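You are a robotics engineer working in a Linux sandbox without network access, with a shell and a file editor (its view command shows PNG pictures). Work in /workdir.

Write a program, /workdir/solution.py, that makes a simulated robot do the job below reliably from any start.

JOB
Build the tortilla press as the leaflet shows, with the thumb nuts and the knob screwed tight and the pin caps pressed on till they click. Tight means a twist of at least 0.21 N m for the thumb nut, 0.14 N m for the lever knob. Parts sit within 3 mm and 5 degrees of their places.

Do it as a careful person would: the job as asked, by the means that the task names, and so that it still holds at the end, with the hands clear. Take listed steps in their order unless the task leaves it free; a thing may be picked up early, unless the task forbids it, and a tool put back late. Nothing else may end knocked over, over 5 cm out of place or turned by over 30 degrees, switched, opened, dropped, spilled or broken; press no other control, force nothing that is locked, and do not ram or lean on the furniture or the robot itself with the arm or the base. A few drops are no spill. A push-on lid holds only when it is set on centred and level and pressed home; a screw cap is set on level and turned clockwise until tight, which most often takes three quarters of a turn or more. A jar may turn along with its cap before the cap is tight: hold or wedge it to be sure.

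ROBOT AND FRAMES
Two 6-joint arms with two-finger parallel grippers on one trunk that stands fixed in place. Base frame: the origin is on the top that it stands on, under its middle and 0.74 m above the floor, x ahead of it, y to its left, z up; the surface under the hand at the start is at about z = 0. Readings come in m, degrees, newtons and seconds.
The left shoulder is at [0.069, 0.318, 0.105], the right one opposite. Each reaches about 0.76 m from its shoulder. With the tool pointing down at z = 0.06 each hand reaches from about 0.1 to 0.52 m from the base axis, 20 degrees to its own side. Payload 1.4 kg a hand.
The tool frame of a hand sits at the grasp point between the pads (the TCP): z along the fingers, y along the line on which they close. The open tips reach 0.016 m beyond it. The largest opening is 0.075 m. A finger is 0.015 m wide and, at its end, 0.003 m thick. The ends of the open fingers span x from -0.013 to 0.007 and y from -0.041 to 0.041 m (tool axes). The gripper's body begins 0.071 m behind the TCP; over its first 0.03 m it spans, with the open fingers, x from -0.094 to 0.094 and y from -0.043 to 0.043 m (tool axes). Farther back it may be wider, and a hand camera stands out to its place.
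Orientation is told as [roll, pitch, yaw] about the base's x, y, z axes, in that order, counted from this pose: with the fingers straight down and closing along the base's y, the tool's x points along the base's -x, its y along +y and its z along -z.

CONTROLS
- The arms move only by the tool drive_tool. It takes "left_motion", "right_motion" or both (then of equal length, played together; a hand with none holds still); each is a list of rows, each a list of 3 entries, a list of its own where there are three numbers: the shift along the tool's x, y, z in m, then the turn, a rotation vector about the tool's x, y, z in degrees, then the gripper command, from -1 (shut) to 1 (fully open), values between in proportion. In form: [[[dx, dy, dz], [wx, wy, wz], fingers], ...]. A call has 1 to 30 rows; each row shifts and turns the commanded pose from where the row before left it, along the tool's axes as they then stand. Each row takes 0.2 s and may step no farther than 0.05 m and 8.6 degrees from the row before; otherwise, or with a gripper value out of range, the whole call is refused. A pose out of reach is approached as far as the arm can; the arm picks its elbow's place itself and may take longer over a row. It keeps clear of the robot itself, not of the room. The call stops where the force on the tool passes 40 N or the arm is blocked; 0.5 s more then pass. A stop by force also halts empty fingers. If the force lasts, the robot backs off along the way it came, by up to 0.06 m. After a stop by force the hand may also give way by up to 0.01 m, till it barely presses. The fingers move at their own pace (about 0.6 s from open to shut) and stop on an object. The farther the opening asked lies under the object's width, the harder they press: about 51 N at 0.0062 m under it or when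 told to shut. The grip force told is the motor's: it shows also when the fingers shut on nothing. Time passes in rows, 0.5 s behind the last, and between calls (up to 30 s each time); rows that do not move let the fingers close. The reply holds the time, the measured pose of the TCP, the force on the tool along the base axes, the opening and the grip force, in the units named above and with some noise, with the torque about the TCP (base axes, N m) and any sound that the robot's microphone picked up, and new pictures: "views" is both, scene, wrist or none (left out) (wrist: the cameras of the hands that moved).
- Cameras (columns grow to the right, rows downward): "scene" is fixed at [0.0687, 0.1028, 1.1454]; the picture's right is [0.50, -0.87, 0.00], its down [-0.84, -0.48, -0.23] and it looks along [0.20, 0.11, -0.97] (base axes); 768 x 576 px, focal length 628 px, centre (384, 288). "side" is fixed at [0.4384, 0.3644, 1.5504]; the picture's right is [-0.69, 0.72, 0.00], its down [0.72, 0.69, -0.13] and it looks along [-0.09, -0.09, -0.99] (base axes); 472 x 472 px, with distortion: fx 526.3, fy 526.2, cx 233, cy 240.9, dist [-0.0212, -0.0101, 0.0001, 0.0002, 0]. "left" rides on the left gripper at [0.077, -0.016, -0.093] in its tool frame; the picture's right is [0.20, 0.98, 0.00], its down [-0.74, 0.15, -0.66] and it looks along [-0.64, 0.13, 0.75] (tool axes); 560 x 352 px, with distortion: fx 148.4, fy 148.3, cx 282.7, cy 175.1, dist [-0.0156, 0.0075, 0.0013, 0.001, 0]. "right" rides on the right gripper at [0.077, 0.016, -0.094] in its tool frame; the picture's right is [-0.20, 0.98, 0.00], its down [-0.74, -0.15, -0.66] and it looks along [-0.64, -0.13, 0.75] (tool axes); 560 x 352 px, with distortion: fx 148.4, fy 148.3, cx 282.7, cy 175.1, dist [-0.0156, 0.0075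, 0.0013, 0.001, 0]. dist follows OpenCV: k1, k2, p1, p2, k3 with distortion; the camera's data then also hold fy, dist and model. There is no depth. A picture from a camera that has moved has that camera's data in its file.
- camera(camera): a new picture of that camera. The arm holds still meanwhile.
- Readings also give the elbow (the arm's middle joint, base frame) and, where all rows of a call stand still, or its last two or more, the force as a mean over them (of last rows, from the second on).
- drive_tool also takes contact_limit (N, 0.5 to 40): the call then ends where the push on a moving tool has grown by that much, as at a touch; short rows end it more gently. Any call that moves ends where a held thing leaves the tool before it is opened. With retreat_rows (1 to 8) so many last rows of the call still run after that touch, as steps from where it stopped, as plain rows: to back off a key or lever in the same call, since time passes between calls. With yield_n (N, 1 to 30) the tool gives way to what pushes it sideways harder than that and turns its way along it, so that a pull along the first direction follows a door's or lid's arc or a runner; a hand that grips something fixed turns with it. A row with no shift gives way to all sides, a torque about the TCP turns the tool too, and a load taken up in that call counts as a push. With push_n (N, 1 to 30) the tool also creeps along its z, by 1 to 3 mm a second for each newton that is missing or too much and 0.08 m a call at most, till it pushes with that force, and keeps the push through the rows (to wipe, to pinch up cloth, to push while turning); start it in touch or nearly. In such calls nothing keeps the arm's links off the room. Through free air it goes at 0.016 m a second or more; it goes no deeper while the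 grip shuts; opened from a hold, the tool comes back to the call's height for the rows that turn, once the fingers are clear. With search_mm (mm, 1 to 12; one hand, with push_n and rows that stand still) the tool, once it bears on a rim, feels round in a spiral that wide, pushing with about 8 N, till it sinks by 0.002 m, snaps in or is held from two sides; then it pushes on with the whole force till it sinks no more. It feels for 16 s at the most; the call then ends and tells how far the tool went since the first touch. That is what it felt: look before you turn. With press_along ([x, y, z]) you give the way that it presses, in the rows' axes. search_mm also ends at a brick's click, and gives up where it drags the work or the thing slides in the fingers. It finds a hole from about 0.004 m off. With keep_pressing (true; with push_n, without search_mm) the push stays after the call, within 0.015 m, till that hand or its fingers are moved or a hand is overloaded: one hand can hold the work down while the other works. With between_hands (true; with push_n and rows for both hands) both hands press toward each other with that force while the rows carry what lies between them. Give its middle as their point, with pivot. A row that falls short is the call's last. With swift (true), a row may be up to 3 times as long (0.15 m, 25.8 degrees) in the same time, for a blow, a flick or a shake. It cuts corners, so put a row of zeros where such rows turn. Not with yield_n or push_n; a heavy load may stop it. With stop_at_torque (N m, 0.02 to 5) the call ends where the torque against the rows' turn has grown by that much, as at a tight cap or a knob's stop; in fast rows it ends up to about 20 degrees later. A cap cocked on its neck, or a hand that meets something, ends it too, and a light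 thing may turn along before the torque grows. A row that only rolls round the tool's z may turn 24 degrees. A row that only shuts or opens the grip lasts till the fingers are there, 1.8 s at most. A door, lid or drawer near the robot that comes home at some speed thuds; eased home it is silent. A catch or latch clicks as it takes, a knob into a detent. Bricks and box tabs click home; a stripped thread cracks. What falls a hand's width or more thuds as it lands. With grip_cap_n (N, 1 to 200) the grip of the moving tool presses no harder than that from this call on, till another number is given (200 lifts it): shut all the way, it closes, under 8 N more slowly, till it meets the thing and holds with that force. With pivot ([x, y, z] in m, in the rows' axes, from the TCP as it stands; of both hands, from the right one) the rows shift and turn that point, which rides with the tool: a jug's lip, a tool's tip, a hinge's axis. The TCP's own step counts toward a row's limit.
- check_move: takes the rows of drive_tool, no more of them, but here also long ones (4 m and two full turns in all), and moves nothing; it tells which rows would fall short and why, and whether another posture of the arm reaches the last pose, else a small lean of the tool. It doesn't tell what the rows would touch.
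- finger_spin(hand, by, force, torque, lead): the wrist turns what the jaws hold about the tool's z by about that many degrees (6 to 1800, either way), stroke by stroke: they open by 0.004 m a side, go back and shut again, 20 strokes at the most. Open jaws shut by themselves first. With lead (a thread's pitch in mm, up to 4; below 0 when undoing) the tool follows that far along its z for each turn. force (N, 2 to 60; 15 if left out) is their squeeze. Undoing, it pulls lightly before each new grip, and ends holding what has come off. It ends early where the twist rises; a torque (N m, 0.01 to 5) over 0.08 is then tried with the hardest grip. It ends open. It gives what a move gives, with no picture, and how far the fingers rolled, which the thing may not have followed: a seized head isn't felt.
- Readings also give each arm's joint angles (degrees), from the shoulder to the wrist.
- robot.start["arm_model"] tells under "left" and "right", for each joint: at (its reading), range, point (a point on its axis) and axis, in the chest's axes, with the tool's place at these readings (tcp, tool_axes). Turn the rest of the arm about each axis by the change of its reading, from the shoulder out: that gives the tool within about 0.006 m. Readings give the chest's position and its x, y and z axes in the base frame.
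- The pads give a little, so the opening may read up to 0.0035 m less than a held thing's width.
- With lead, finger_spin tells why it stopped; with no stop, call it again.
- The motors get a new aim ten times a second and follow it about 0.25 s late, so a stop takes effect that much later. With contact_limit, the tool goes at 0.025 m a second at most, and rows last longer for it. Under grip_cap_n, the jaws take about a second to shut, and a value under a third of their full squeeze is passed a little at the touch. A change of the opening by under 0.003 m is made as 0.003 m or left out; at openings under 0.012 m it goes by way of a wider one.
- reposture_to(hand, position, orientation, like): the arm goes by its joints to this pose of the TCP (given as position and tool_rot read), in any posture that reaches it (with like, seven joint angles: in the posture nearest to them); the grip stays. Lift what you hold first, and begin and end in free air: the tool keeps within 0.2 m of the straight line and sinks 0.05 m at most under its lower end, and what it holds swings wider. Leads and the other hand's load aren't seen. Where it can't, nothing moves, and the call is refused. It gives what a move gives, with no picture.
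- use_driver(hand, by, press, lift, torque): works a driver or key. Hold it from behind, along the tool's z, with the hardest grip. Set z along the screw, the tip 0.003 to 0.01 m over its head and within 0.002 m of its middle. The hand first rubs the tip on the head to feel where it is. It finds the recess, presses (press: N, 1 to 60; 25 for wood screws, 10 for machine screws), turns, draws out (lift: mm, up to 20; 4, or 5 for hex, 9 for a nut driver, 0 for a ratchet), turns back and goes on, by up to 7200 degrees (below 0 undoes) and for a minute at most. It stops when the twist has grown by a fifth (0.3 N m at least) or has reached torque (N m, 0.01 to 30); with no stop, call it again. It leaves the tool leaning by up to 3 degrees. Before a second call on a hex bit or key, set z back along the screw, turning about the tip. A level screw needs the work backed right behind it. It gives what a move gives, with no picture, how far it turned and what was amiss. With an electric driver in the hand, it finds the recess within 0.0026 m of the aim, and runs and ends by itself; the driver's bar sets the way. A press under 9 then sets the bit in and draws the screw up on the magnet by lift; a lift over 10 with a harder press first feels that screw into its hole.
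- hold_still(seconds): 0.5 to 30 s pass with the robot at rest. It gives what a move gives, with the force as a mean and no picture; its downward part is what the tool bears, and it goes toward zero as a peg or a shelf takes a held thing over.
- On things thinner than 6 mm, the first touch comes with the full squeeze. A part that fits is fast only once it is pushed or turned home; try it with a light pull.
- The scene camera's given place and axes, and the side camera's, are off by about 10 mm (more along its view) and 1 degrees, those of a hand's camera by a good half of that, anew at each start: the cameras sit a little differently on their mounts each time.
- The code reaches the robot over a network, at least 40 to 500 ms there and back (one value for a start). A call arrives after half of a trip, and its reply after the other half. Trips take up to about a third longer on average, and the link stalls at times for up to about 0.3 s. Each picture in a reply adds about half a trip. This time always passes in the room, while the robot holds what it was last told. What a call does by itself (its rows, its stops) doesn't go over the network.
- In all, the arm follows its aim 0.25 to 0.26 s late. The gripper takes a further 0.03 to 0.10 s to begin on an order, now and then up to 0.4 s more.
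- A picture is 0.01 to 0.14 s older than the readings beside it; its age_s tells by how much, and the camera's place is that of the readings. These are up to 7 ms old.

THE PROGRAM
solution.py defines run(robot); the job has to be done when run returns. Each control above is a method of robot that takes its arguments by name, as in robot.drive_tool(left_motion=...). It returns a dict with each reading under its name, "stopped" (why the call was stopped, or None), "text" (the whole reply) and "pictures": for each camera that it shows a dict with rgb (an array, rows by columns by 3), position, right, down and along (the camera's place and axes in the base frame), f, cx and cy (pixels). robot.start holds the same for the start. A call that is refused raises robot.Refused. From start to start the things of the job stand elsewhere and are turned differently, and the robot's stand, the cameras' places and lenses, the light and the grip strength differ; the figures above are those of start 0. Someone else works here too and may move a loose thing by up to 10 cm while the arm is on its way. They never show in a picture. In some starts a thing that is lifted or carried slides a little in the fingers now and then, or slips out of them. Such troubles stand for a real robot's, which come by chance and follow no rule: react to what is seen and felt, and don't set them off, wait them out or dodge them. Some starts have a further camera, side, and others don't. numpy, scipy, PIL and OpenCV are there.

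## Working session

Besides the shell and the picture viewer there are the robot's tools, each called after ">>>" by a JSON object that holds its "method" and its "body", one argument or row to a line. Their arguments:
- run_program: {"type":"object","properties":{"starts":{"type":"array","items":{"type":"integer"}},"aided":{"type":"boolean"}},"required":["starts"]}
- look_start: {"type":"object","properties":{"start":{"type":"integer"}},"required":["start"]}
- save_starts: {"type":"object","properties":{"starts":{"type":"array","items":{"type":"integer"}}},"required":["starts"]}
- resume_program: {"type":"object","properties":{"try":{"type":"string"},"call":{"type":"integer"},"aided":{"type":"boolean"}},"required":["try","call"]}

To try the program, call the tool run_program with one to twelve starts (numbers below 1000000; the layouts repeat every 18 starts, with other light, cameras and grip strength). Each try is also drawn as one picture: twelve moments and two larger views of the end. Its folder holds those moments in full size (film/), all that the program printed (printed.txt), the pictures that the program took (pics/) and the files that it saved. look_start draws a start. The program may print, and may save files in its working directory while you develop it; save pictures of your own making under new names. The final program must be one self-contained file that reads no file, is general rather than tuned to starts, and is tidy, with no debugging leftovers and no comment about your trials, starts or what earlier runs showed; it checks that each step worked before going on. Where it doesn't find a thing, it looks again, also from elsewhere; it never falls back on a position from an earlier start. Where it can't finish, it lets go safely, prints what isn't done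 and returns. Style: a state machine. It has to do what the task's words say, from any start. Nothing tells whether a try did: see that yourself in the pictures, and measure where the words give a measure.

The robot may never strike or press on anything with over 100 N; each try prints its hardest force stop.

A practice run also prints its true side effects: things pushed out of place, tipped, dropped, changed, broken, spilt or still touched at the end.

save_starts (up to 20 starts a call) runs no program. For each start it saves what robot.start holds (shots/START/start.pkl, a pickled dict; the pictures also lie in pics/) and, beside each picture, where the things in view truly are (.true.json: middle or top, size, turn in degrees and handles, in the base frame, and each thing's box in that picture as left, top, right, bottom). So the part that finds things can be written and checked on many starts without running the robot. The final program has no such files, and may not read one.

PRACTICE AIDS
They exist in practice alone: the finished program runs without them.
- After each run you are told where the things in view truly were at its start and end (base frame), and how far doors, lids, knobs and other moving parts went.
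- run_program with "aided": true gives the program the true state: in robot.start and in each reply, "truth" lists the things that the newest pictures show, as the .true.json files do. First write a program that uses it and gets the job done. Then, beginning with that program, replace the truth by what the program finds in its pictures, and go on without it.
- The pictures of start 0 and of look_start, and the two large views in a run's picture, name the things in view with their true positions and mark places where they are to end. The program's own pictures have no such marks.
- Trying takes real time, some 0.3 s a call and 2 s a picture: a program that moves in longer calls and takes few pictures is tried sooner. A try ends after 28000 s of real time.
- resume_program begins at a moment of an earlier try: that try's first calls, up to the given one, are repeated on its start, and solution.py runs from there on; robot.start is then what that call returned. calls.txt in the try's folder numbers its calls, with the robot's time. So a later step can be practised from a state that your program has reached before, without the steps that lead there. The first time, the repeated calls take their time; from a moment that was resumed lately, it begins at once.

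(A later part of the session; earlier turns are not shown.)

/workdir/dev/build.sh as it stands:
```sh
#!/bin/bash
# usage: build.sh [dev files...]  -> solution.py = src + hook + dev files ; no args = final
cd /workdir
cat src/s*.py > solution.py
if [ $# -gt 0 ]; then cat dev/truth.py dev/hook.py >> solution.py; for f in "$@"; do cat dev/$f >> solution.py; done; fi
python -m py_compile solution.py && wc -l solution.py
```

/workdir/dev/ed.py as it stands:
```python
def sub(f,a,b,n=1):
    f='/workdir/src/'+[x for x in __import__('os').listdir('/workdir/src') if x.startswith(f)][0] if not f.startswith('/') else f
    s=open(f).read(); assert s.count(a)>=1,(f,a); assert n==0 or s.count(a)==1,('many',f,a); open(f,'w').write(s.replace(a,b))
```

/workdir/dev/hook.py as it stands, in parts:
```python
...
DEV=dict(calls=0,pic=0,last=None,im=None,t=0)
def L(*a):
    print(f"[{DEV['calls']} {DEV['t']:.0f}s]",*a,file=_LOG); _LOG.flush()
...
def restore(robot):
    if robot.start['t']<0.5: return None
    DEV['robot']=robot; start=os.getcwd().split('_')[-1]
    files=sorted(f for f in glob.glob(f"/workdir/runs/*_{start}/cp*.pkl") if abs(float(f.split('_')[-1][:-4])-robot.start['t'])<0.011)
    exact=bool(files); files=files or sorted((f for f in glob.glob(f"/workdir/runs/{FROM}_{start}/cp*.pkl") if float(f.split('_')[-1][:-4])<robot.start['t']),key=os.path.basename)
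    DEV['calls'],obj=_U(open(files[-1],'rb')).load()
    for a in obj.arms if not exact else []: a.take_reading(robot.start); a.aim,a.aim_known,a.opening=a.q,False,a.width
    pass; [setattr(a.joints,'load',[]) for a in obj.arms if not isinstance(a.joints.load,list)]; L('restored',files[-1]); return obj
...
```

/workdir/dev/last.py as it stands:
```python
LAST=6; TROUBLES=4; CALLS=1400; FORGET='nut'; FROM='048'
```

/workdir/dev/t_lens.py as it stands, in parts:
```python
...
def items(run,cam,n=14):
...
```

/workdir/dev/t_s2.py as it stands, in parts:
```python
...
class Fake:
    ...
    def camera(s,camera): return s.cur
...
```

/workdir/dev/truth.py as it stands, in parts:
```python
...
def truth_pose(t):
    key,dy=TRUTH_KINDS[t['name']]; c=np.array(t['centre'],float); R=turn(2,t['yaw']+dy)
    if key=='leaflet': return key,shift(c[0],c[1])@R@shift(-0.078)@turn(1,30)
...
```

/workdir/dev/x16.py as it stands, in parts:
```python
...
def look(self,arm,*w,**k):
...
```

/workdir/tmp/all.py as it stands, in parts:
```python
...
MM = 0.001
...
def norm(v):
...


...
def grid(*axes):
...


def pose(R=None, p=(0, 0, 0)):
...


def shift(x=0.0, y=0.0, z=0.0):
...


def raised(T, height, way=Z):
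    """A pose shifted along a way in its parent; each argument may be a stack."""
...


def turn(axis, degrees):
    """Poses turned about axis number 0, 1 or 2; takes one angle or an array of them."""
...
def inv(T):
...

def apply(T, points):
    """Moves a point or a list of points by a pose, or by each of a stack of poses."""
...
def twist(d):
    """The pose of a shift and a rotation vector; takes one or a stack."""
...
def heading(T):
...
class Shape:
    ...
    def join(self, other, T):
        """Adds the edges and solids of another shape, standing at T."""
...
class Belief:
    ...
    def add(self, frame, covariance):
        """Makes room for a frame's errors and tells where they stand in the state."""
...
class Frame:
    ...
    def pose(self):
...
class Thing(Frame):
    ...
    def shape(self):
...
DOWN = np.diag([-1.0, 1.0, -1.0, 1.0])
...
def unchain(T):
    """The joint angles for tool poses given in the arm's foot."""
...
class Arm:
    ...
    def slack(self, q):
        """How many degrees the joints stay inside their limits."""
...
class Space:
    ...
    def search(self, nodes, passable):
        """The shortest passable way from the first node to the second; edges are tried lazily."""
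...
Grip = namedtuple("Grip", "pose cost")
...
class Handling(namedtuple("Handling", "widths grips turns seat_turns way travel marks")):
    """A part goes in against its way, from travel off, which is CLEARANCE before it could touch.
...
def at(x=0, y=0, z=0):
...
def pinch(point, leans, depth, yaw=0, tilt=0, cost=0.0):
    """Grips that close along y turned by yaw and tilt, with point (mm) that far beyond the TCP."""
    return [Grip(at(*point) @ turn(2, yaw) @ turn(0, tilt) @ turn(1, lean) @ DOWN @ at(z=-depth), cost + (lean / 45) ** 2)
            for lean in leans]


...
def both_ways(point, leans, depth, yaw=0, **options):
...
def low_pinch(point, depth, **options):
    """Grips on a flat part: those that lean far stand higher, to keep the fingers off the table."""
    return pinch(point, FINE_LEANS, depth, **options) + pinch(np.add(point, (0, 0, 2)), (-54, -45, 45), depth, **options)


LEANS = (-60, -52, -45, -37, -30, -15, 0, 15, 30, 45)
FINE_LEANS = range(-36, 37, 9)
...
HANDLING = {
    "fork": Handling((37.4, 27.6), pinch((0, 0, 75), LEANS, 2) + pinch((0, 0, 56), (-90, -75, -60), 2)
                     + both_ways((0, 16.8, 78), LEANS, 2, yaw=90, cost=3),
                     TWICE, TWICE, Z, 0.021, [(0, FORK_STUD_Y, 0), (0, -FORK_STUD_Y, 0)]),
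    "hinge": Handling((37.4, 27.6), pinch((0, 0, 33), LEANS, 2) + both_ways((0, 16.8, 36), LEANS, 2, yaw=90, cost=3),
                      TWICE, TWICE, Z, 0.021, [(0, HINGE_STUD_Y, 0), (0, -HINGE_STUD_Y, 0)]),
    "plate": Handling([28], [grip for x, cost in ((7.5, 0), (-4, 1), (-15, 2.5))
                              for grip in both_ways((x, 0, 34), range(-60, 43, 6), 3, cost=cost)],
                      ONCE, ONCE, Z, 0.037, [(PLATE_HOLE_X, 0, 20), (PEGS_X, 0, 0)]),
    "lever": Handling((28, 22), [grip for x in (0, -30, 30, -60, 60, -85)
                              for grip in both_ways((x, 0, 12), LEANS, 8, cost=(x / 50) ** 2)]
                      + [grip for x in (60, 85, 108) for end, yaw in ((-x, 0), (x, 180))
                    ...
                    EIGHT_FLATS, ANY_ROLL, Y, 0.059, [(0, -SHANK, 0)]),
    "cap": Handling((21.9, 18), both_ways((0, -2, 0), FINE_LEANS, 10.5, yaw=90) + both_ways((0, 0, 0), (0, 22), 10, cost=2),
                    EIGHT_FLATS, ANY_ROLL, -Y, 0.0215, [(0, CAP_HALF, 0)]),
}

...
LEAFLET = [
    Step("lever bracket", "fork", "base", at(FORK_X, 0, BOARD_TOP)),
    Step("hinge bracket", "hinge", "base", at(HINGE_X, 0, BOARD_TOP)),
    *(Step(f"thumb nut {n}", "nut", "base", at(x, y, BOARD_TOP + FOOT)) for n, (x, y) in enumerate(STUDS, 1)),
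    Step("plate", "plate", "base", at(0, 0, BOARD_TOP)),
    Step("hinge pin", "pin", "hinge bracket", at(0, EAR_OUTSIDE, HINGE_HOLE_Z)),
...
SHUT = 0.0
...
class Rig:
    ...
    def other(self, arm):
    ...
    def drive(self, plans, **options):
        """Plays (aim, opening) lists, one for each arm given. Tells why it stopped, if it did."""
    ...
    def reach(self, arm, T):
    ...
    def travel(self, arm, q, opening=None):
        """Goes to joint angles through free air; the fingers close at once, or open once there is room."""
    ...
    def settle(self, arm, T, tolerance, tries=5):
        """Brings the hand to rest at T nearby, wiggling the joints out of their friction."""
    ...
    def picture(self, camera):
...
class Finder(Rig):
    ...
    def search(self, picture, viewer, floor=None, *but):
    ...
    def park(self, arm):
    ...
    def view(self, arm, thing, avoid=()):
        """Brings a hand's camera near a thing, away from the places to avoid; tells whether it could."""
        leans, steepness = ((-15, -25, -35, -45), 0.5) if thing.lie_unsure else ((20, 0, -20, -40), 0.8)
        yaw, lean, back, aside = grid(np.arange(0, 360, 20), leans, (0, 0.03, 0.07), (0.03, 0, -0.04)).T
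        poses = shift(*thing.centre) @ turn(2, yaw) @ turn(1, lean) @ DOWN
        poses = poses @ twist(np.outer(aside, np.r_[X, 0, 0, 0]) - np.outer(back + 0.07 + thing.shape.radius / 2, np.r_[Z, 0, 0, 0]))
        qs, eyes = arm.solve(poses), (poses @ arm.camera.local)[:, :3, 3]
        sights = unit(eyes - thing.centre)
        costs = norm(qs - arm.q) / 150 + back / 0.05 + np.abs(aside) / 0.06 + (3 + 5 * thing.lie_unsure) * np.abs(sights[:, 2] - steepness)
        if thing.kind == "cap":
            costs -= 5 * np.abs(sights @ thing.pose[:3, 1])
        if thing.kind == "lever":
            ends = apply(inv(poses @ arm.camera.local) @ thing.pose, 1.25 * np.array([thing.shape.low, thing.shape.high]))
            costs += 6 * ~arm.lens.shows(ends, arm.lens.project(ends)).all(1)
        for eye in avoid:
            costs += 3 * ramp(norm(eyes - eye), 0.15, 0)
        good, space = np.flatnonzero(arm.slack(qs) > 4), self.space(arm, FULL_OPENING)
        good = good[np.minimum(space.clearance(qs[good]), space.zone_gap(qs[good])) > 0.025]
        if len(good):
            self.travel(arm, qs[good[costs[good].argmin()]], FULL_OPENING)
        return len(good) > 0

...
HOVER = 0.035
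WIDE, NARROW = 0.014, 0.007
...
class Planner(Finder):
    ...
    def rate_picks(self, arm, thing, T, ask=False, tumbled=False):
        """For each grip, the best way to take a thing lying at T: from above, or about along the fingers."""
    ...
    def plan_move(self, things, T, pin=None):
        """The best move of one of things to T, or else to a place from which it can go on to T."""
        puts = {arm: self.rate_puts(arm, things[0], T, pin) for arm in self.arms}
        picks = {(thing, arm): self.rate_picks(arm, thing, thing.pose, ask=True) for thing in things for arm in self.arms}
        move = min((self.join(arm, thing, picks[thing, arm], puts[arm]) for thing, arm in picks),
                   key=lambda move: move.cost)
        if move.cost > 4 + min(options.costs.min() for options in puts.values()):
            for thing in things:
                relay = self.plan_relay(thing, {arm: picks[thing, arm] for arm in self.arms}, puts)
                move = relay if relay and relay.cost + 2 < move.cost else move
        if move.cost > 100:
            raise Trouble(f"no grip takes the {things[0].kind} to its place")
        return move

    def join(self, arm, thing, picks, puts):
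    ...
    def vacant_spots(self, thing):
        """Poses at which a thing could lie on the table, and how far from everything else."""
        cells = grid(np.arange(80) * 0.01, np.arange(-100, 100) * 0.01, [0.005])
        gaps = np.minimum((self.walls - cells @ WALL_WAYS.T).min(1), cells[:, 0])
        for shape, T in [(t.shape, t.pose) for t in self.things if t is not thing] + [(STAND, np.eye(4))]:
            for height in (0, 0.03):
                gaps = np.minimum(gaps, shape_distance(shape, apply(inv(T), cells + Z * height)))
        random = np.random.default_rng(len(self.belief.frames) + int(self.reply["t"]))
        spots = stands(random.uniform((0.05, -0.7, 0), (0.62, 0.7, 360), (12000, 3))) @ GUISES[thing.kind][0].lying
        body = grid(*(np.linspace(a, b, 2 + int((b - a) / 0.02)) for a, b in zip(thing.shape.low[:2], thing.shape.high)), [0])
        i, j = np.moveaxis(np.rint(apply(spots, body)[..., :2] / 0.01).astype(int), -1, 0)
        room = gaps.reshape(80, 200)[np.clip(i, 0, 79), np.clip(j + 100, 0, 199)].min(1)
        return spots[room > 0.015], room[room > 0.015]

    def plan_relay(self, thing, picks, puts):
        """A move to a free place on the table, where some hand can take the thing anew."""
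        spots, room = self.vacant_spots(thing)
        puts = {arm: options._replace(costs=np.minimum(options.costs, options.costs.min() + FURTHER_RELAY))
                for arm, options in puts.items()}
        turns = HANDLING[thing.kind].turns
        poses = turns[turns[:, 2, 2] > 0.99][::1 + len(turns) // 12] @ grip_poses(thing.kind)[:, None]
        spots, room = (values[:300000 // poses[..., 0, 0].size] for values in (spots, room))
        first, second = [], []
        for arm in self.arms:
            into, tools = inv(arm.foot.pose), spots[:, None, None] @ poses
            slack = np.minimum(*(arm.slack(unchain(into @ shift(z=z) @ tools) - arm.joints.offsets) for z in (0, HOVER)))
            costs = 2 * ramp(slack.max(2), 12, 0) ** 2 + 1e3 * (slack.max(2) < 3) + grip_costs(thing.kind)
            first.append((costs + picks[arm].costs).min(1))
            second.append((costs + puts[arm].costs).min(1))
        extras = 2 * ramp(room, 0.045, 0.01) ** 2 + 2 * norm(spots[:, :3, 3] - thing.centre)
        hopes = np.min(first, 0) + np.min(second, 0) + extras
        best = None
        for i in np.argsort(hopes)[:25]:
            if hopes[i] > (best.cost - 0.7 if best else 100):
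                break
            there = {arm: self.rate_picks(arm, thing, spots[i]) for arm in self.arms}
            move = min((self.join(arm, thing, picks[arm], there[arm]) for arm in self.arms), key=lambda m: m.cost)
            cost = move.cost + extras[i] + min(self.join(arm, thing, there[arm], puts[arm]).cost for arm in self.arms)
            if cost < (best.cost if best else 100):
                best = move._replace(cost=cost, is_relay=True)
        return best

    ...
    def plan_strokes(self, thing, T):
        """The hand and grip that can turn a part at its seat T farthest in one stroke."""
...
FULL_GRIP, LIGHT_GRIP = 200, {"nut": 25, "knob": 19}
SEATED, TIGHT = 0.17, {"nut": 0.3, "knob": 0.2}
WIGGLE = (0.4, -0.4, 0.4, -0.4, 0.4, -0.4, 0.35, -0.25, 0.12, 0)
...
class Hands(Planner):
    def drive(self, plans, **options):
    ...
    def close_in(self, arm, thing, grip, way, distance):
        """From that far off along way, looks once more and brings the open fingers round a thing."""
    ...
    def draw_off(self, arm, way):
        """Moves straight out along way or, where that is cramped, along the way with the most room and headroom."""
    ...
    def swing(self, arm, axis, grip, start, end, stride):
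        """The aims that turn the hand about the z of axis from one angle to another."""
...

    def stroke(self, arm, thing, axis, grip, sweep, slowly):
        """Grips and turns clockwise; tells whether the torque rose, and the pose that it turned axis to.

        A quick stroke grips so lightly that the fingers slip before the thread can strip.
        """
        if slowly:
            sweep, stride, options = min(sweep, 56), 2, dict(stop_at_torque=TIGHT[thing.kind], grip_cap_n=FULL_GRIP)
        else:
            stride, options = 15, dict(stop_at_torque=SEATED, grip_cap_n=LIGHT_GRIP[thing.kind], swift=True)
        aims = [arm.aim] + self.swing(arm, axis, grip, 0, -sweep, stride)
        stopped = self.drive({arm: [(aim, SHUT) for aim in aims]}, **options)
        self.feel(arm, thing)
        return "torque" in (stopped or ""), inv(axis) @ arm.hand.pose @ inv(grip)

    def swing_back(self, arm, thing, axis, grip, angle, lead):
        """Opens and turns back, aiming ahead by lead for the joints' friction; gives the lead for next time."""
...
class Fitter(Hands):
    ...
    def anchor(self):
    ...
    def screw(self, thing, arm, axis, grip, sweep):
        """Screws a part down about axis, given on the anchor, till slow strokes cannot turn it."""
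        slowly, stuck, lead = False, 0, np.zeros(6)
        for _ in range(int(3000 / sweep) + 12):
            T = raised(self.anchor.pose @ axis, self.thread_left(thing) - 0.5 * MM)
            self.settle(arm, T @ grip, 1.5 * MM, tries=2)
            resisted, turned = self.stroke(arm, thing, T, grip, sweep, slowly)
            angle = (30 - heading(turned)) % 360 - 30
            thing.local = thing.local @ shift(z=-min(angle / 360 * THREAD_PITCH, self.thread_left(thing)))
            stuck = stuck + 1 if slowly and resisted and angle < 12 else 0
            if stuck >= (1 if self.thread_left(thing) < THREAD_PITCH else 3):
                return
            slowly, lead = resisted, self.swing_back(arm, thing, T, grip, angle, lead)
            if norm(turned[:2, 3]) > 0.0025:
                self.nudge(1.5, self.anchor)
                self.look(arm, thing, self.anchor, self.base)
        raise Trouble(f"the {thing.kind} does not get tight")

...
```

```bash
cd /workdir/runs; for s in 100 101 103 105 106 107 108 109 110; do grep -B7 SCREWED 048_start$s/log.txt | grep -E 'stop_at_torque.: 0\.[23],' | tail -50 | sed -E 's/.*M=\[([^]]*)\].*stop_at_torque.: (0\.[0-9]+).*\} (.*)/\1 |\2| \3/' | cut -c1-150 | head -12; echo; done 2>&1 | head -70
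```

```text
0.1, -0.03, -0.02 |0.3| stopped in row 8 (right hand): the torque grew by the amount asked; the commanded pose is now the measured one head pan, tilt:
-0.27, 0.1, 0.04 |0.3| stopped in row 4 (left hand): the torque grew by the amount asked; the commanded pose is now the measured one head pan, tilt: [
-0.35, -0.27, -0.01 |0.3| stopped in row 4 (left hand): the torque grew by the amount asked; the commanded pose is now the measured one head pan, tilt
0.03, -0.02, 0.02 |0.3| stopped in row 4 (right hand): the torque grew by the amount asked; the commanded pose is now the measured one head pan, tilt:
-0.02, -0.11, -0.07 |0.2| stopped in row 4 (right hand): the torque grew by the amount asked; the commanded pose is now the measured one head pan, til

0.07, 0.28, -0.1 |0.3| stopped in row 5 (left hand): the torque grew by the amount asked; the commanded pose is now the measured one head pan, tilt: [
-0.26, -0.03, -0.03 |0.3| stopped in row 5 (left hand): the torque grew by the amount asked; the commanded pose is now the measured one head pan, tilt
-0.02, -0.22, -0.01 |0.3| stopped in row 8 (left hand): the torque grew by the amount asked; the commanded pose is now the measured one head pan, tilt
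0.07, 0.1, -0.01 |0.3| stopped in row 4 (left hand): the torque grew by the amount asked; the commanded pose is now the measured one head pan, tilt: [
-0.03, -0.07, -0.17 |0.2| stopped in row 4 (left hand): the torque grew by the amount asked; the commanded pose is now the measured one head pan, tilt

0.19, -0.01, -0.04 |0.3| stopped in row 6 (right hand): the torque grew by the amount asked; the commanded pose is now the measured one stopped in row
-0.13, 0.12, -0.05 |0.3| stopped in row 4 (left hand): the torque grew by the amount asked; the commanded pose is now the measured one stopped in row 
0.03, 0.09, 0.0 |0.3| stopped in row 4 (left hand): the torque grew by the amount asked; the commanded pose is now the measured one stopped in row 4 (
0.24, -0.5, 0.02 |0.3| stopped in row 4 (right hand): the torque grew by the amount asked; the commanded pose is now the measured one stopped in row 4
-0.03, -0.03, -0.06 |0.2| stopped in row 4 (left hand): the torque grew by the amount asked; the commanded pose is now the measured one stopped in row

-0.19, -0.04, -0.07 |0.3| stopped in row 4 (right hand): the torque grew by the amount asked; the commanded pose is now the measured one stopped in ro
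0.0, 0.08, -0.02 |0.3| stopped in row 5 (left hand): the torque grew by the amount asked; the commanded pose is now the measured one stopped in row 5 
0.12, 0.14, -0.04 |0.3| stopped in row 4 (left hand): the torque grew by the amount asked; the commanded pose is now the measured one stopped in row 4
0.05, 0.07, -0.03 |0.3| stopped in row 4 (right hand): the torque grew by the amount asked; the commanded pose is now the measured one stopped in row 
0.03, -0.1, -0.14 |0.2| stopped in row 4 (right hand): the torque grew by the amount asked; the commanded pose is now the measured one stopped in row 

-0.22, 0.09, -0.13 |0.3| stopped in row 4 (right hand): the torque grew by the amount asked; the commanded pose is now the measured one stopped in row
-0.04, 0.17, -0.05 |0.3| stopped in row 4 (left hand): the torque grew by the amount asked; the commanded pose is now the measured one stopped in row 
-0.11, -0.15, -0.06 |0.3| stopped in row 5 (left hand): the torque grew by the amount asked; the commanded pose is now the measured one stopped in row
0.01, 0.07, 0.06 |0.3| stopped in row 5 (right hand): the torque grew by the amount asked; the commanded pose is now the measured one stopped in row 5
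-0.05, -0.12, -0.19 |0.2| stopped in row 4 (right hand): the torque grew by the amount asked; the commanded pose is now the measured one stopped in ro

0.06, -0.05, 0.01 |0.3| stopped in row 5 (left hand): the torque grew by the amount asked; the commanded pose is now the measured one stopped in row 5
-0.1, 0.0, -0.06 |0.3| stopped in row 5 (left hand): the torque grew by the amount asked; the commanded pose is now the measured one stopped in row 5 
0.09, 0.07, 0.14 |0.3| stopped in row 6 (left hand): the torque grew by the amount asked; the commanded pose is now the measured one stopped in row 6 
-0.19, -0.27, -0.03 |0.3| stopped in row 4 (left hand): the torque grew by the amount asked; the commanded pose is now the measured one stopped in row
0.02, -0.05, -0.09 |0.2| stopped in row 4 (left hand): the torque grew by the amount asked; the commanded pose is now the measured one stopped in row 

-0.07, 0.24, -0.31 |0.3| stopped in row 4 (left hand): the torque grew by the amount asked; the commanded pose is now the measured one stopped in row 
0.12, 0.03, -0.04 |0.3| stopped in row 4 (left hand): the torque grew by the amount asked; the commanded pose is now the measured one stopped in row 4
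-0.03, 0.01, -0.05 |0.3| stopped in row 5 (left hand): the torque grew by the amount asked; the commanded pose is now the measured one stopped in row 
0.11, 0.18, -0.01 |0.3| stopped in row 5 (left hand): the torque grew by the amount asked; the commanded pose is now the measured one stopped in row 5
-0.05, 0.0, -0.05 |0.2| stopped in row 4 (left hand): the torque grew by the amount asked; the commanded pose is now the measured one stopped in row 4

-0.18, 0.12, -0.07 |0.3| stopped in row 3 (right hand): the torque grew by the amount asked; the commanded pose is now the measured one stopped in row
-0.2, 0.04, 0.01 |0.3| stopped in row 5 (right hand): the torque grew by the amount asked; the commanded pose is now the measured one stopped in row 5
0.03, 0.1, 0.02 |0.3| stopped in row 6 (right hand): the torque grew by the amount asked; the commanded pose is now the measured one stopped in row 6 
0.05, -0.11, 0.08 |0.3| stopped in row 6 (right hand): the torque grew by the amount asked; the commanded pose is now the measured one stopped in row 
-0.04, -0.09, -0.16 |0.2| stopped in row 4 (right hand): the torque grew by the amount asked; the commanded pose is now the measured one stopped in ro

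0.06, 0.08, -0.05 |0.3| stopped in row 4 (left hand): the torque grew by the amount asked; the commanded pose is now the measured one stopped in row 4
-0.16, -0.03, -0.07 |0.3| stopped in row 6 (left hand): the torque grew by the amount asked; the commanded pose is now the measured one stopped in row
0.1, 0.12, -0.06 |0.3| stopped in row 4 (left hand): the torque grew by the amount asked; the commanded pose is now the measured one stopped in row 4 
0.14, 0.07, 0.03 |0.3| stopped in row 6 (left hand): the torque grew by the amount asked; the commanded pose is now the measured one stopped in row 6 
0.0, -0.02, -0.09 |0.2| stopped in row 4 (left hand): the torque grew by the amount asked; the commanded pose is now the measured one stopped in row 4
```

```bash
cd /workdir; grep -n "NM_PER_DEGREE =" src/*; ls runs/048_start101 | grep -v -E '^(ov|view|cp)'; python - <<'EOF'
import pickle,glob
for f in sorted(glob.glob('/workdir/runs/039_start63/view*.pkl'))[100:400:60]:
    v=pickle.load(open(f,'rb'))
    print(f[-12:],[ {k:x for k,x in t.items() if k!='box'} for t in v['truth'] or [] if 'nut' in t['name']][:2])
EOF
grep -B6 SCREWED runs/048_start101/log.txt | cut -c1-260 | head -16; grep CHECKP runs/048_start101/log.txt
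```

```text
src/s05_arm.py:16:NM_PER_DEGREE = np.array([1.4, 1.4, 1.4, 0.175, 0.175, 0.175])
calls.txt
film
film.png
joints.txt
log.txt
pics
printed.txt
solution.py
view0512.pkl [{'name': 'thumb nut', 'centre': [0.444, 0.168, 0.037], 'size': [0.028, 0.028, 0.015], 'yaw': 110.0, 'tilt': 0, 'foot_top_z': [0.03, 0.045]}, {'name': 'thumb nut', 'centre': [0.213, 0.035, 0.037], 'size': [0.028, 0.028, 0.015], 'yaw': 167.0, 'tilt': 0, 'foot_top_z': [0.03, 0.045]}]
view0661.pkl [{'name': 'thumb nut', 'centre': [0.444, 0.168, 0.037], 'size': [0.028, 0.028, 0.015], 'yaw': 110.0, 'tilt': 0, 'foot_top_z': [0.03, 0.045]}, {'name': 'thumb nut', 'centre': [0.213, 0.035, 0.037], 'size': [0.028, 0.028, 0.015], 'yaw': 167.0, 'tilt': 0, 'foot_top_z': [0.03, 0.045]}]
view0855.pkl [{'name': 'thumb nut', 'centre': [0.444, 0.168, 0.037], 'size': [0.028, 0.028, 0.015], 'yaw': 110.0, 'tilt': 0, 'foot_top_z': [0.03, 0.045]}, {'name': 'thumb nut', 'centre': [0.213, 0.035, 0.037], 'size': [0.028, 0.028, 0.015], 'yaw': 167.0, 'tilt': 0, 'foot_top_z': [0.03, 0.045]}]
[166 466s] STROKE False True -61 [ 0.32 -0.97  0.  ] left 0.0
[167 468s] drive_tool l n=6 p=[244.3  213.01  50.38] lag=[3.34 0.21 1.56] dq=[ 0.18  0.32 -0.19  0.33 -0.42 -0.26] F=[1.4, 3.7, 1.7] M=[-0.06, 0.03, 0.0] w=41.6/0.0 {'swift': True}  head pan, tilt: [10.2, 58.8]
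[168 471s] drive_tool l n=14 p=[243.59 214.07  50.53] lag=[2.73 0.59 0.49] dq=[ 0.07 -0.32  0.28  0.02 -0.09 -0.3 ] F=[0.6, -0.6, 0.1] M=[0.02, 0.0, 0.02] w=41.6/0.0   head pan, tilt: [10.2, 58.8]
[169 475s] drive_tool l n=14 p=[242.21 213.4   51.4 ] lag=[ 1.03 -0.81  1.39] dq=[-0.54 -0.58  0.07  0.11  0.17 -1.01] F=[-0.9, 0.6, 1.1] M=[-0.03, 0.06, -0.04] w=41.6/0.1   head pan, tilt: [10.2, 58.8]
[170 477s] drive_tool l n=29 p=[242.   213.41  50.81] lag=[-1.85  0.37  4.95] dq=[  4.21 -33.55  22.89 -11.94  -3.18 -51.35] F=[1.5, -0.8, -0.5] M=[0.07, 0.28, -0.1] w=26.6/56.7 {'stop_at_torque': 0.3, 'grip_cap_n': 200} stopped in row 5 (left hand): the torqu
[170 477s] STROKE True True -6 [-0.65 -0.33  0.71] left 0.0
[170 477s] SCREWED left 120 lean 27
--
[233 662s] drive_tool l n=11 p=[246.72  95.65  51.81] lag=[ 0.37 -0.47 -0.86] dq=[-0.06  0.39 -0.2   0.04 -0.1   0.14] F=[3.0, -2.6, 0.7] M=[0.11, 0.02, -0.11] w=41.0/0.1 {'swift': True}  head pan, tilt: [10.2, 58.8]
[234 667s] drive_tool l n=12 p=[241.91  94.75  51.45] lag=[ 0.65 -1.34 -0.72] dq=[  0.14   8.31  -8.52   6.09  -0.48 -18.84] F=[-0.7, 2.6, -1.2] M=[-0.01, -0.02, -0.08] w=25.6/21.8 {'stop_at_torque': 0.17, 'grip_cap_n': 25, 'swift': True} stopped in row 12 (le
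[234 667s] STROKE False True -137 [0.71 0.07 0.61] left 0.0
[235 670s] drive_tool l n=10 p=[246.78  95.57  51.46] lag=[ 0.22 -0.62 -0.35] dq=[ 0.11 -0.12  0.29 -0.4  -0.36 -0.31] F=[3.7, -2.5, 0.2] M=[0.11, 0.0, -0.06] w=41.6/0.1 {'swift': True}  head pan, tilt: [10.2, 58.8]
[236 672s] drive_tool l n=29 p=[246.42  95.6   51.54] lag=[0.73 3.26 0.52] dq=[ 13.84  -1.95   3.16  -1.92 -12.63 -37.98] F=[0.9, 0.0, 1.0] M=[-0.26, -0.03, -0.03] w=25.0/56.5 {'stop_at_torque': 0.3, 'grip_cap_n': 200} stopped in row 5 (left hand): the torque 
[236 672s] STROKE True True -2 [-0.68 -0.24  0.73] left 0.0
[236 672s] SCREWED left 156 lean 18
--
[41 107s] CHECKPOINT survey done=0
[60 151s] CHECKPOINT tick_off done=1
[93 238s] CHECKPOINT tick_off done=2
[117 301s] CHECKPOINT fit done=2
[174 484s] CHECKPOINT tighten done=2
[175 485s] CHECKPOINT tick_off done=3
[200 544s] CHECKPOINT fit done=3
[240 678s] CHECKPOINT tighten done=3
[241 679s] CHECKPOINT tick_off done=4
[270 740s] CHECKPOINT fit done=4
[320 911s] CHECKPOINT tighten done=4
[321 912s] CHECKPOINT tick_off done=5
[357 1008s] CHECKPOINT fit done=5
[414 1206s] CHECKPOINT tighten done=5
[415 1208s] CHECKPOINT tick_off done=6
[454 1307s] CHECKPOINT tick_off done=7
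[525 1496s] CHECKPOINT tick_off done=8
[570 1606s] CHECKPOINT fit done=8
[577 1621s] CHECKPOINT tick_off done=9
[610 1709s] CHECKPOINT tick_off done=10
[629 1753s] CHECKPOINT set_down done=10
[730 2032s] CHECKPOINT tick_off done=11
[798 2210s] CHECKPOINT tick_off done=12
[854 2353s] CHECKPOINT fit done=12
[898 2485s] CHECKPOINT tick_off done=13
[921 2544s] CHECKPOINT fit done=13
[982 2746s] CHECKPOINT tighten done=13
[1011 2829s] CHECKPOINT tick_off done=14
```

```bash
cd /workdir/dev; export OMP_NUM_THREADS=1; python - <<'EOF'
from ed import *
sub('s07','''    return [Grip(at(*point) @ turn(2, yaw) @ turn(0, tilt) @ turn(1, lean) @ DOWN @ at(z=-depth), cost + (lean / 45) ** 2)
            for lean in leans]''','''    line = at(*point) @ turn(2, yaw) @ turn(0, tilt)
    return [Grip(line @ turn(1, lean) @ DOWN @ at(z=-depth), cost + (lean / 45) ** 2) for lean in leans]''')
sub('s07','''    return pinch(point, FINE_LEANS, depth, **options) + pinch(np.add(point, (0, 0, 2)), (-54, -45, 45), depth, **options)''',
'''    higher = np.add(point, (0, 0, 2))
    return pinch(point, FINE_LEANS, depth, **options) + pinch(higher, (-54, -45, 45), depth, **options)''')
sub('s07','''    "cap": Handling((21.9, 18), both_ways((0, -2, 0), FINE_LEANS, 10.5, yaw=90) + both_ways((0, 0, 0), (0, 22), 10, cost=2),
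''','''    "cap": Handling((21.9, 18), both_ways((0, -2, 0), FINE_LEANS, 10.5, yaw=90)
                    + both_ways((0, 0, 0), (0, 22), 10, cost=2),
''')
sub('s07','''                              for grip in both_ways((x, 0, 34), range(-60, 43, 6), 3, cost=cost)],''','''                             for grip in both_ways((x, 0, 34), range(-60, 43, 6), 3, cost=cost)],''')
sub('s07','''                              for grip in both_ways((x, 0, 12), LEANS, 8, cost=(x / 50) ** 2)]''','''                                 for grip in both_ways((x, 0, 12), LEANS, 8, cost=(x / 50) ** 2)]''')
sub('s09','''        poses = shift(*thing.centre) @ turn(2, yaw) @ turn(1, lean) @ DOWN
        poses = poses @ twist(np.outer(aside, np.r_[X, 0, 0, 0]) - np.outer(back + 0.07 + thing.shape.radius / 2, np.r_[Z, 0, 0, 0]))
''','''        offsets = raised(raised(shift(), aside, X), back + 0.07 + thing.shape.radius / 2, -Z)
        poses = shift(*thing.centre) @ turn(2, yaw) @ turn(1, lean) @ DOWN @ offsets
''')
sub('s09','''        costs = norm(qs - arm.q) / 150 + back / 0.05 + np.abs(aside) / 0.06 + (3 + 5 * thing.lie_unsure) * np.abs(sights[:, 2] - steepness)
''','''        costs = norm(qs - arm.q) / 150 + back / 0.05 + np.abs(aside) / 0.06
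        costs += (3 + 5 * thing.lie_unsure) * np.abs(sights[:, 2] - steepness)
''')
sub('s09','''            ends = apply(inv(poses @ arm.camera.local) @ thing.pose, 1.25 * np.array([thing.shape.low, thing.shape.high]))
''','''            corners = 1.25 * np.array([thing.shape.low, thing.shape.high])
            ends = apply(inv(poses @ arm.camera.local) @ thing.pose, corners)
''')
sub('s10','''        picks = {(thing, arm): self.rate_picks(arm, thing, thing.pose, ask=True) for thing in things for arm in self.arms}
''','''        picks = {(thing, arm): self.rate_picks(arm, thing, thing.pose, ask=True)
                 for thing in things for arm in self.arms}
''')
sub('s10','''        body = grid(*(np.linspace(a, b, 2 + int((b - a) / 0.02)) for a, b in zip(thing.shape.low[:2], thing.shape.high)), [0])
''','''        spans = zip(thing.shape.low[:2], thing.shape.high[:2])
        body = grid(*(np.linspace(a, b, 2 + int((b - a) / 0.02)) for a, b in spans), [0])
''')
sub('s10','''            slack = np.minimum(*(arm.slack(unchain(into @ shift(z=z) @ tools) - arm.joints.offsets) for z in (0, HOVER)))
''','''            slack = np.minimum(*(arm.slack(unchain(into @ shift(z=z) @ tools) - arm.joints.offsets)
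                                 for z in (0, HOVER)))
''')
EOF
cat > x18.py <<'EOF'
# twist tight nuts at rising torque, read true yaw
def run(robot):
    job=restore(robot)
    def yaws(tag):
        job.picture('scene')
        L('YAWS',tag,[(t['centre'],t['yaw']) for t in DEV['truth'] if 'nut' in t['name'] and t['centre'][2]>0.03])
    for step in LEAFLET[2:4]:
        thing=job.fitted[step.name]; anchor=job.base
        _,arm,axis,grip,sweep=job.plan_strokes(thing,anchor.pose@step.seat)
        start=axis@grip
        job.park(job.other(arm)); job.travel(arm,job.reach(arm,raised(start,0.02)),HANDLING['nut'].width+WIDE)
        job.look(arm,thing,anchor); axis=inv(anchor.pose)@axis
        job.close_in(arm,thing,inv(thing.pose)@start,Z,0.02)
        for tq in (0.1,0.15,0.21,0.25,0.3,0.35,0.4,0.45):
            T=anchor.pose@axis; job.settle(arm,T@grip,1.5*MM,tries=2)
            job.look(arm,thing); L('YAW before',tq,[(t['centre'],t['yaw']) for t in DEV['truth'] if 'nut' in t['name'] and t['centre'][2]>0.03], [t['yaw'] for t in DEV['truth'] if 'base' in t['name']])
            aims=[arm.aim]*4+job.swing(arm,T,grip,0,-12,0.5)
            st=job.drive({arm:[(a,SHUT) for a in aims]},stop_at_torque=tq,grip_cap_n=FULL_GRIP)
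            job.swing_back(arm,thing,T,grip,(30-heading(inv(T)@arm.hand.pose@inv(grip)))%360-30,np.zeros(6))
        job.look(arm,thing); L('YAW end',[(t['centre'],t['yaw']) for t in DEV['truth'] if 'nut' in t['name'] and t['centre'][2]>0.03], [t['yaw'] for t in DEV['truth'] if 'base' in t['name']])
        job.draw_off(arm,Z)
EOF
bash build.sh last.py x16.py x18.py; awk 'length>120 {print FILENAME": "FNR": "length}' ../src/s*.py; python - <<'EOF'
import ast,re,sys
src=''.join(open(f).read() for f in sorted(__import__('glob').glob('/workdir/src/s*.py')))
tree=ast.parse(src)
names=set()
for n in ast.walk(tree):
    if isinstance(n,(ast.FunctionDef,ast.ClassDef)): names.add(n.name)
    if isinstance(n,ast.alias): names.add((n.asname or n.name).split('.')[0])
for n in tree.body:
    if isinstance(n,ast.Assign):
        for t in n.targets: names|={x.id for x in ast.walk(t) if isinstance(x,ast.Name)}
print([n for n in names if len(re.findall(r'\b'+n+r'\b',src))<2])
EOF
```

```text
3249 solution.py
['itertools']
```

>>> {"method": "resume_program", "body": {
  "try": "048_start101",
  "call": 241,
  "aided": true
}}

```text
start 101: the program ran to its end; ended at 845 s after 69 calls; force stops 0; side effects: none; picture: runs/054_start101/film.png
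truly, at the start (base frame, m): press base middle [0.365, 0.155, 0.021], turned -90.0 degrees; hinge bracket middle [0.239, 0.564, 0.025], turned -71.0 degrees; lever bracket middle [0.469, -0.063, 0.046], turned -89.0 degrees; pressing plate middle [0.451, 0.547, 0.031], turned 23.0 degrees; pivot pin middle [0.343, 0.31, 0.011], turned 26.0 degrees; wear pad middle [0.374, -0.074, 0.009], turned 171.0 degrees; press lever middle [0.3, -0.308, 0.017], turned 150.0 degrees; pivot pin middle [0.403, 0.303, 0.011], turned 26.0 degrees; thumb nut middle [0.151, -0.036, 0.008], turned 76.0 degrees; thumb nut middle [0.473, 0.332, 0.008], turned 18.0 degrees; thumb nut middle [0.147, 0.107, 0.008], turned -30.0 degrees; thumb nut middle [0.093, 0.032, 0.008], turned 145.0 degrees; pin cap middle [0.299, 0.019, 0.011], turned -62.0 degrees; pin cap middle [0.38, 0.01, 0.011], turned -62.0 degrees; lever knob middle [0.181, -0.119, 0.017], turned 178.0 degrees; pin rest middle [0.372, 0.295, 0.007], turned -97.0 degrees
truly, at the end (base frame, m): press base middle [0.365, 0.156, 0.021], turned -90.0 degrees; hinge bracket middle [0.484, 0.156, 0.051], turned -90.0 degrees; lever bracket middle [0.248, 0.157, 0.071], turned -90.0 degrees; pressing plate middle [0.451, 0.547, 0.031], turned 23.0 degrees; pivot pin middle [0.343, 0.31, 0.011], turned 26.0 degrees; wear pad middle [0.374, -0.074, 0.009], turned 171.0 degrees; press lever middle [0.3, -0.308, 0.017], turned 150.0 degrees; pivot pin middle [0.403, 0.303, 0.011], turned 26.0 degrees; thumb nut middle [0.247, 0.213, 0.037], turned 156.0 degrees; thumb nut middle [0.473, 0.332, 0.008], turned 18.0 degrees; thumb nut middle [0.247, 0.099, 0.037], turned -44.0 degrees; thumb nut middle [0.093, 0.032, 0.008],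 turned 145.0 degrees; pin cap middle [0.299, 0.019, 0.011], turned -62.0 degrees; pin cap middle [0.38, 0.01, 0.011], turned -62.0 degrees; lever knob middle [0.181, -0.119, 0.017], turned 178.0 degrees; pin rest middle [0.372, 0.295, 0.007], turned -97.0 degrees
```

```bash
cd /workdir; sed -i '/^import itertools$/d' src/s01_math.py; grep -E 'YAW|stop_at_torque' runs/054_start101/log.txt | sed -E 's/p=.*M=/M=/; s/\(.*hand\): the torque.*//' | cut -c1-200
```

```text
[250 702s] YAW before 0.1 [([0.247, 0.213, 0.037], 165.0), ([0.247, 0.099, 0.037], -38.0)] [-90.0]
[251 704s] drive_tool l n=28 M=[-0.01, -0.1, 0.02] w=26.8/56.9 {'stop_at_torque': 0.1, 'grip_cap_n': 200} stopped in row 6 
[253 706s] YAW before 0.15 [([0.247, 0.213, 0.037], 164.0), ([0.247, 0.099, 0.037], -38.0)] [-90.0]
[254 709s] drive_tool l n=28 M=[0.06, 0.01, -0.01] w=26.8/56.7 {'stop_at_torque': 0.15, 'grip_cap_n': 200} stopped in row 6 
[256 711s] YAW before 0.21 [([0.247, 0.213, 0.037], 164.0), ([0.247, 0.099, 0.037], -38.0)] [-90.0]
[257 714s] drive_tool l n=28 M=[0.08, 0.05, -0.03] w=26.8/57.1 {'stop_at_torque': 0.21, 'grip_cap_n': 200} stopped in row 7 
[259 716s] YAW before 0.25 [([0.247, 0.213, 0.037], 164.0), ([0.247, 0.099, 0.037], -38.0)] [-90.0]
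[260 719s] drive_tool l n=28 M=[0.11, -0.01, -0.03] w=26.8/56.7 {'stop_at_torque': 0.25, 'grip_cap_n': 200} stopped in row 7 
[262 722s] YAW before 0.3 [([0.247, 0.213, 0.037], 164.0), ([0.247, 0.099, 0.037], -38.0)] [-90.0]
[263 726s] drive_tool l n=28 M=[-0.01, -0.09, 0.04] w=26.8/57.0 {'stop_at_torque': 0.3, 'grip_cap_n': 200} stopped in row 12 
[267 735s] YAW before 0.35 [([0.247, 0.213, 0.037], 161.0), ([0.247, 0.099, 0.037], -38.0)] [-90.0]
[268 738s] drive_tool l n=28 M=[0.08, -0.13, 0.02] w=26.8/56.9 {'stop_at_torque': 0.35, 'grip_cap_n': 200} stopped in row 9 
[270 740s] YAW before 0.4 [([0.247, 0.213, 0.037], 161.0), ([0.247, 0.099, 0.037], -38.0)] [-90.0]
[271 745s] drive_tool l n=28 M=[0.06, -0.14, 0.06] w=26.8/56.9 {'stop_at_torque': 0.4, 'grip_cap_n': 200} stopped in row 14 
[273 747s] YAW before 0.45 [([0.247, 0.213, 0.037], 157.0), ([0.247, 0.099, 0.037], -38.0)] [-90.0]
[274 751s] drive_tool l n=28 M=[0.06, -0.11, 0.08] w=26.6/56.8 {'stop_at_torque': 0.45, 'grip_cap_n': 200} stopped in row 10 
[276 754s] YAW end [([0.247, 0.213, 0.037], 156.0), ([0.247, 0.099, 0.037], -38.0)] [-90.0]
[285 776s] YAW before 0.1 [([0.247, 0.213, 0.037], 156.0), ([0.247, 0.099, 0.037], -38.0)] [-90.0]
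[286 779s] drive_tool l n=28 M=[0.03, 0.07, -0.03] w=25.2/57.2 {'stop_at_torque': 0.1, 'grip_cap_n': 200} stopped in row 10 
[288 782s] YAW before 0.15 [([0.247, 0.213, 0.037], 156.0), ([0.247, 0.099, 0.037], -38.0)] [-90.0]
[289 786s] drive_tool l n=28 M=[-0.22, -0.07, 0.03] w=25.2/57.5 {'stop_at_torque': 0.15, 'grip_cap_n': 200} stopped in row 11 
[291 788s] YAW before 0.21 [([0.247, 0.213, 0.037], 156.0), ([0.247, 0.099, 0.037], -38.0)] [-90.0]
[292 792s] drive_tool l n=28 M=[-0.27, -0.07, 0.05] w=25.2/56.6 {'stop_at_torque': 0.21, 'grip_cap_n': 200} stopped in row 12 
[294 795s] YAW before 0.25 [([0.247, 0.213, 0.037], 156.0), ([0.247, 0.099, 0.037], -38.0)] [-90.0]
[295 800s] drive_tool l n=28 M=[-0.09, 0.05, -0.05] w=25.0/57.2 {'stop_at_torque': 0.25, 'grip_cap_n': 200} stopped in row 14 
[297 802s] YAW before 0.3 [([0.247, 0.213, 0.037], 156.0), ([0.247, 0.099, 0.037], -38.0)] [-90.0]
[298 807s] drive_tool l n=28 M=[-0.32, -0.01, 0.07] w=25.0/57.1 {'stop_at_torque': 0.3, 'grip_cap_n': 200} stopped in row 14 
[300 810s] YAW before 0.35 [([0.247, 0.213, 0.037], 156.0), ([0.247, 0.099, 0.037], -38.0)] [-90.0]
[301 816s] drive_tool l n=28 M=[-0.06, -0.05, -0.01] w=25.0/56.8 {'stop_at_torque': 0.35, 'grip_cap_n': 200} stopped in row 20 
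[303 819s] YAW before 0.4 [([0.247, 0.213, 0.037], 156.0), ([0.247, 0.099, 0.037], -40.0)] [-90.0]
[304 828s] drive_tool l n=28 M=[-0.15, -0.02, 0.0] w=25.0/57.4 {'stop_at_torque': 0.4, 'grip_cap_n': 200} stopped in row 28 
[306 830s] YAW before 0.45 [([0.247, 0.213, 0.037], 156.0), ([0.247, 0.099, 0.037], -43.0)] [-90.0]
[307 840s] drive_tool l n=28 M=[0.25, 0.08, 0.27] w=24.8/57.0 {'stop_at_torque': 0.45, 'grip_cap_n': 200}  head pan, tilt: [10.2, 58.8]
[309 843s] YAW end [([0.247, 0.213, 0.037], 156.0), ([0.247, 0.099, 0.037], -44.0)] [-90.0]
```

```bash
cd /workdir/runs; for s in 100 101 102 103 104 105 106 107 108 109 110 111; do echo -n "$s grip $(grep -E 'stop_at_torque.: 0\.3,' 048_start$s/log.txt | head -1 | sed -E 's/.*w=[0-9.]+\/([0-9.]+).*/\1/') :"; python3 - <<EOF
import re
out=[];cur=[]
for l in open('048_start$s/log.txt'):
    m=re.search(r'STROKE (\w+) (\w+) (-?\d+) .* left (\S+)',l)
    if m: cur.append((m[1]=='True',m[2]=='True',int(m[3]),float(m[4])))
    if 'SCREWED' in l:
        out.append(f'{len(cur)}['+' '.join(('S' if s else 'q')+('!' if r else '')+str(a)+(f'/{lf}' if lf>0 else '') for s,r,a,lf in cur if s or r)+']'); cur=[]
print(' '.join(out))
EOF
done
```

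```text
100 grip 59.6 :18[q!-54 S!-11] 28[q!-12 S!-2] 18[q!-34/0.1 S!-1] 15[q!-128/0.4 S!-2] 24[q!-48 S!-3]
101 grip 56.7 :20[q!-61 S!-6] 15[q!-137 S!-2] 14[q!-8 S!-8] 14[q!-28 S!-2] 18[q!-46 S!-2]
102 grip 58.2 :18[q!-13 S!-2] 28[q!-17 S!-1] 18[q!-50 S!-10] 14[q!-42 S!-5]
103 grip 58.2 :22[q!-62 S!-6] 18[q!-61 S!-1] 14[q!-18 S!-1] 14[q!-30 S!-2] 18[q!-40/0.1 S!-1]
104 grip 57.1 :20[q!-71 S!-6] 16[q!-28 S!-1] 14[q!-26 S!-2]
105 grip 53.0 :18[q!-24 S!-1] 22[q!-71 S!-4] 14[q!-15 S!-3] 14[q!-42 S!-2] 18[q!-57 S!-2]
106 grip 53.4 :18[q!-27/0.2 S!-1/0.1] 28[q!-34 S!-1] 20[q!-16/0.2 S!-4/0.2] 14[q!-39 S!-3] 19[q!-119/0.1 S!-2]
107 grip 53.6 :20[q!-78 S!-3] 15[q!-153/0.2 S!-3] 14[q!-39 S!-5] 14[q!-45 S!-3] 18[q!-40 S!-3]
108 grip 51.1 :18[q!-31 S!-2] 15[q!-126/0.1 S!-2] 14[q!-29 S!-4] 14[q!-32/0.2 S!-4/0.1] 18[q!-44 S!-3]
109 grip 52.1 :17[q!-43 S!-1] 17[q!-45 S!-3] 14[q!-36 S!-6] 14[q!-39 S!-5] 16[q!-143/0.2 S!-1]
110 grip 52.7 :20[q!-32 S!-4] 15[q!-154/0.1 S!-6] 14[q!-28 S!-1] 17[q!-126/0.2 S!-6] 18[q!-44/0.1 S!-3]
111 grip 50.9 :22[q!-81 S!-5] 16[q!-31 S!-1] 14[q!-6 S!-7]
```

```bash
cd /workdir/dev; export OMP_NUM_THREADS=1; python - <<'EOF'
from ed import *
sub('s11','''SEATED, TIGHT = 0.17, {"nut": 0.3, "knob": 0.2}''','''SEATED, TIGHT = 0.17, {"nut": 0.35, "knob": 0.25}''')
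sub('s11','''    def stroke(self, arm, thing, axis, grip, sweep, slowly):
        """Grips and turns clockwise; tells whether the torque rose, and the pose that it turned axis to.

        A quick stroke grips so lightly that the fingers slip before the thread can strip.
        """
        if slowly:
            sweep, stride, options = min(sweep, 56), 2, dict(stop_at_torque=TIGHT[thing.kind], grip_cap_n=FULL_GRIP)
''','''    def stroke(self, arm, thing, axis, grip, sweep, torque=None):
        """Grips and turns clockwise; tells whether the torque rose, and the pose that it turned axis to.

        Up to a given torque it turns slowly; else quickly, with a grip that slips before the thread can strip.
        """
        if torque:
            sweep, stride, options = min(sweep, 56), 2, dict(stop_at_torque=torque, grip_cap_n=FULL_GRIP)
''')
sub('s12','''        """Screws a part down about axis, given on the anchor, till slow strokes cannot turn it."""
        slowly, stuck, lead = False, 0, np.zeros(6)
''','''        """Screws a part down about axis, given on the anchor, till slow strokes cannot turn it.

        Where a slow stroke meets no stop, the fingers may have slipped: the next one asks a little less.
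        """
        slowly, stuck, lead, torque = False, 0, np.zeros(6), TIGHT[thing.kind]
''')
sub('s12','''            resisted, turned = self.stroke(arm, thing, T, grip, sweep, slowly)
''','''            resisted, turned = self.stroke(arm, thing, T, grip, sweep, torque if slowly else None)
            if slowly and not resisted:
                torque = max(0.9 * torque, 0.8 * TIGHT[thing.kind])
''')
EOF
echo "LAST=99; TROUBLES=8; CALLS=1500" > last.py; bash build.sh last.py x16.py; rm -rf ../tmp/src_055; cp -r ../src ../tmp/src_055; df -h /workdir | tail -1; du -sh ../runs
```

```text
3232 solution.py
/dev/vda        252G   21G   61G  26% /
19G	../runs
```

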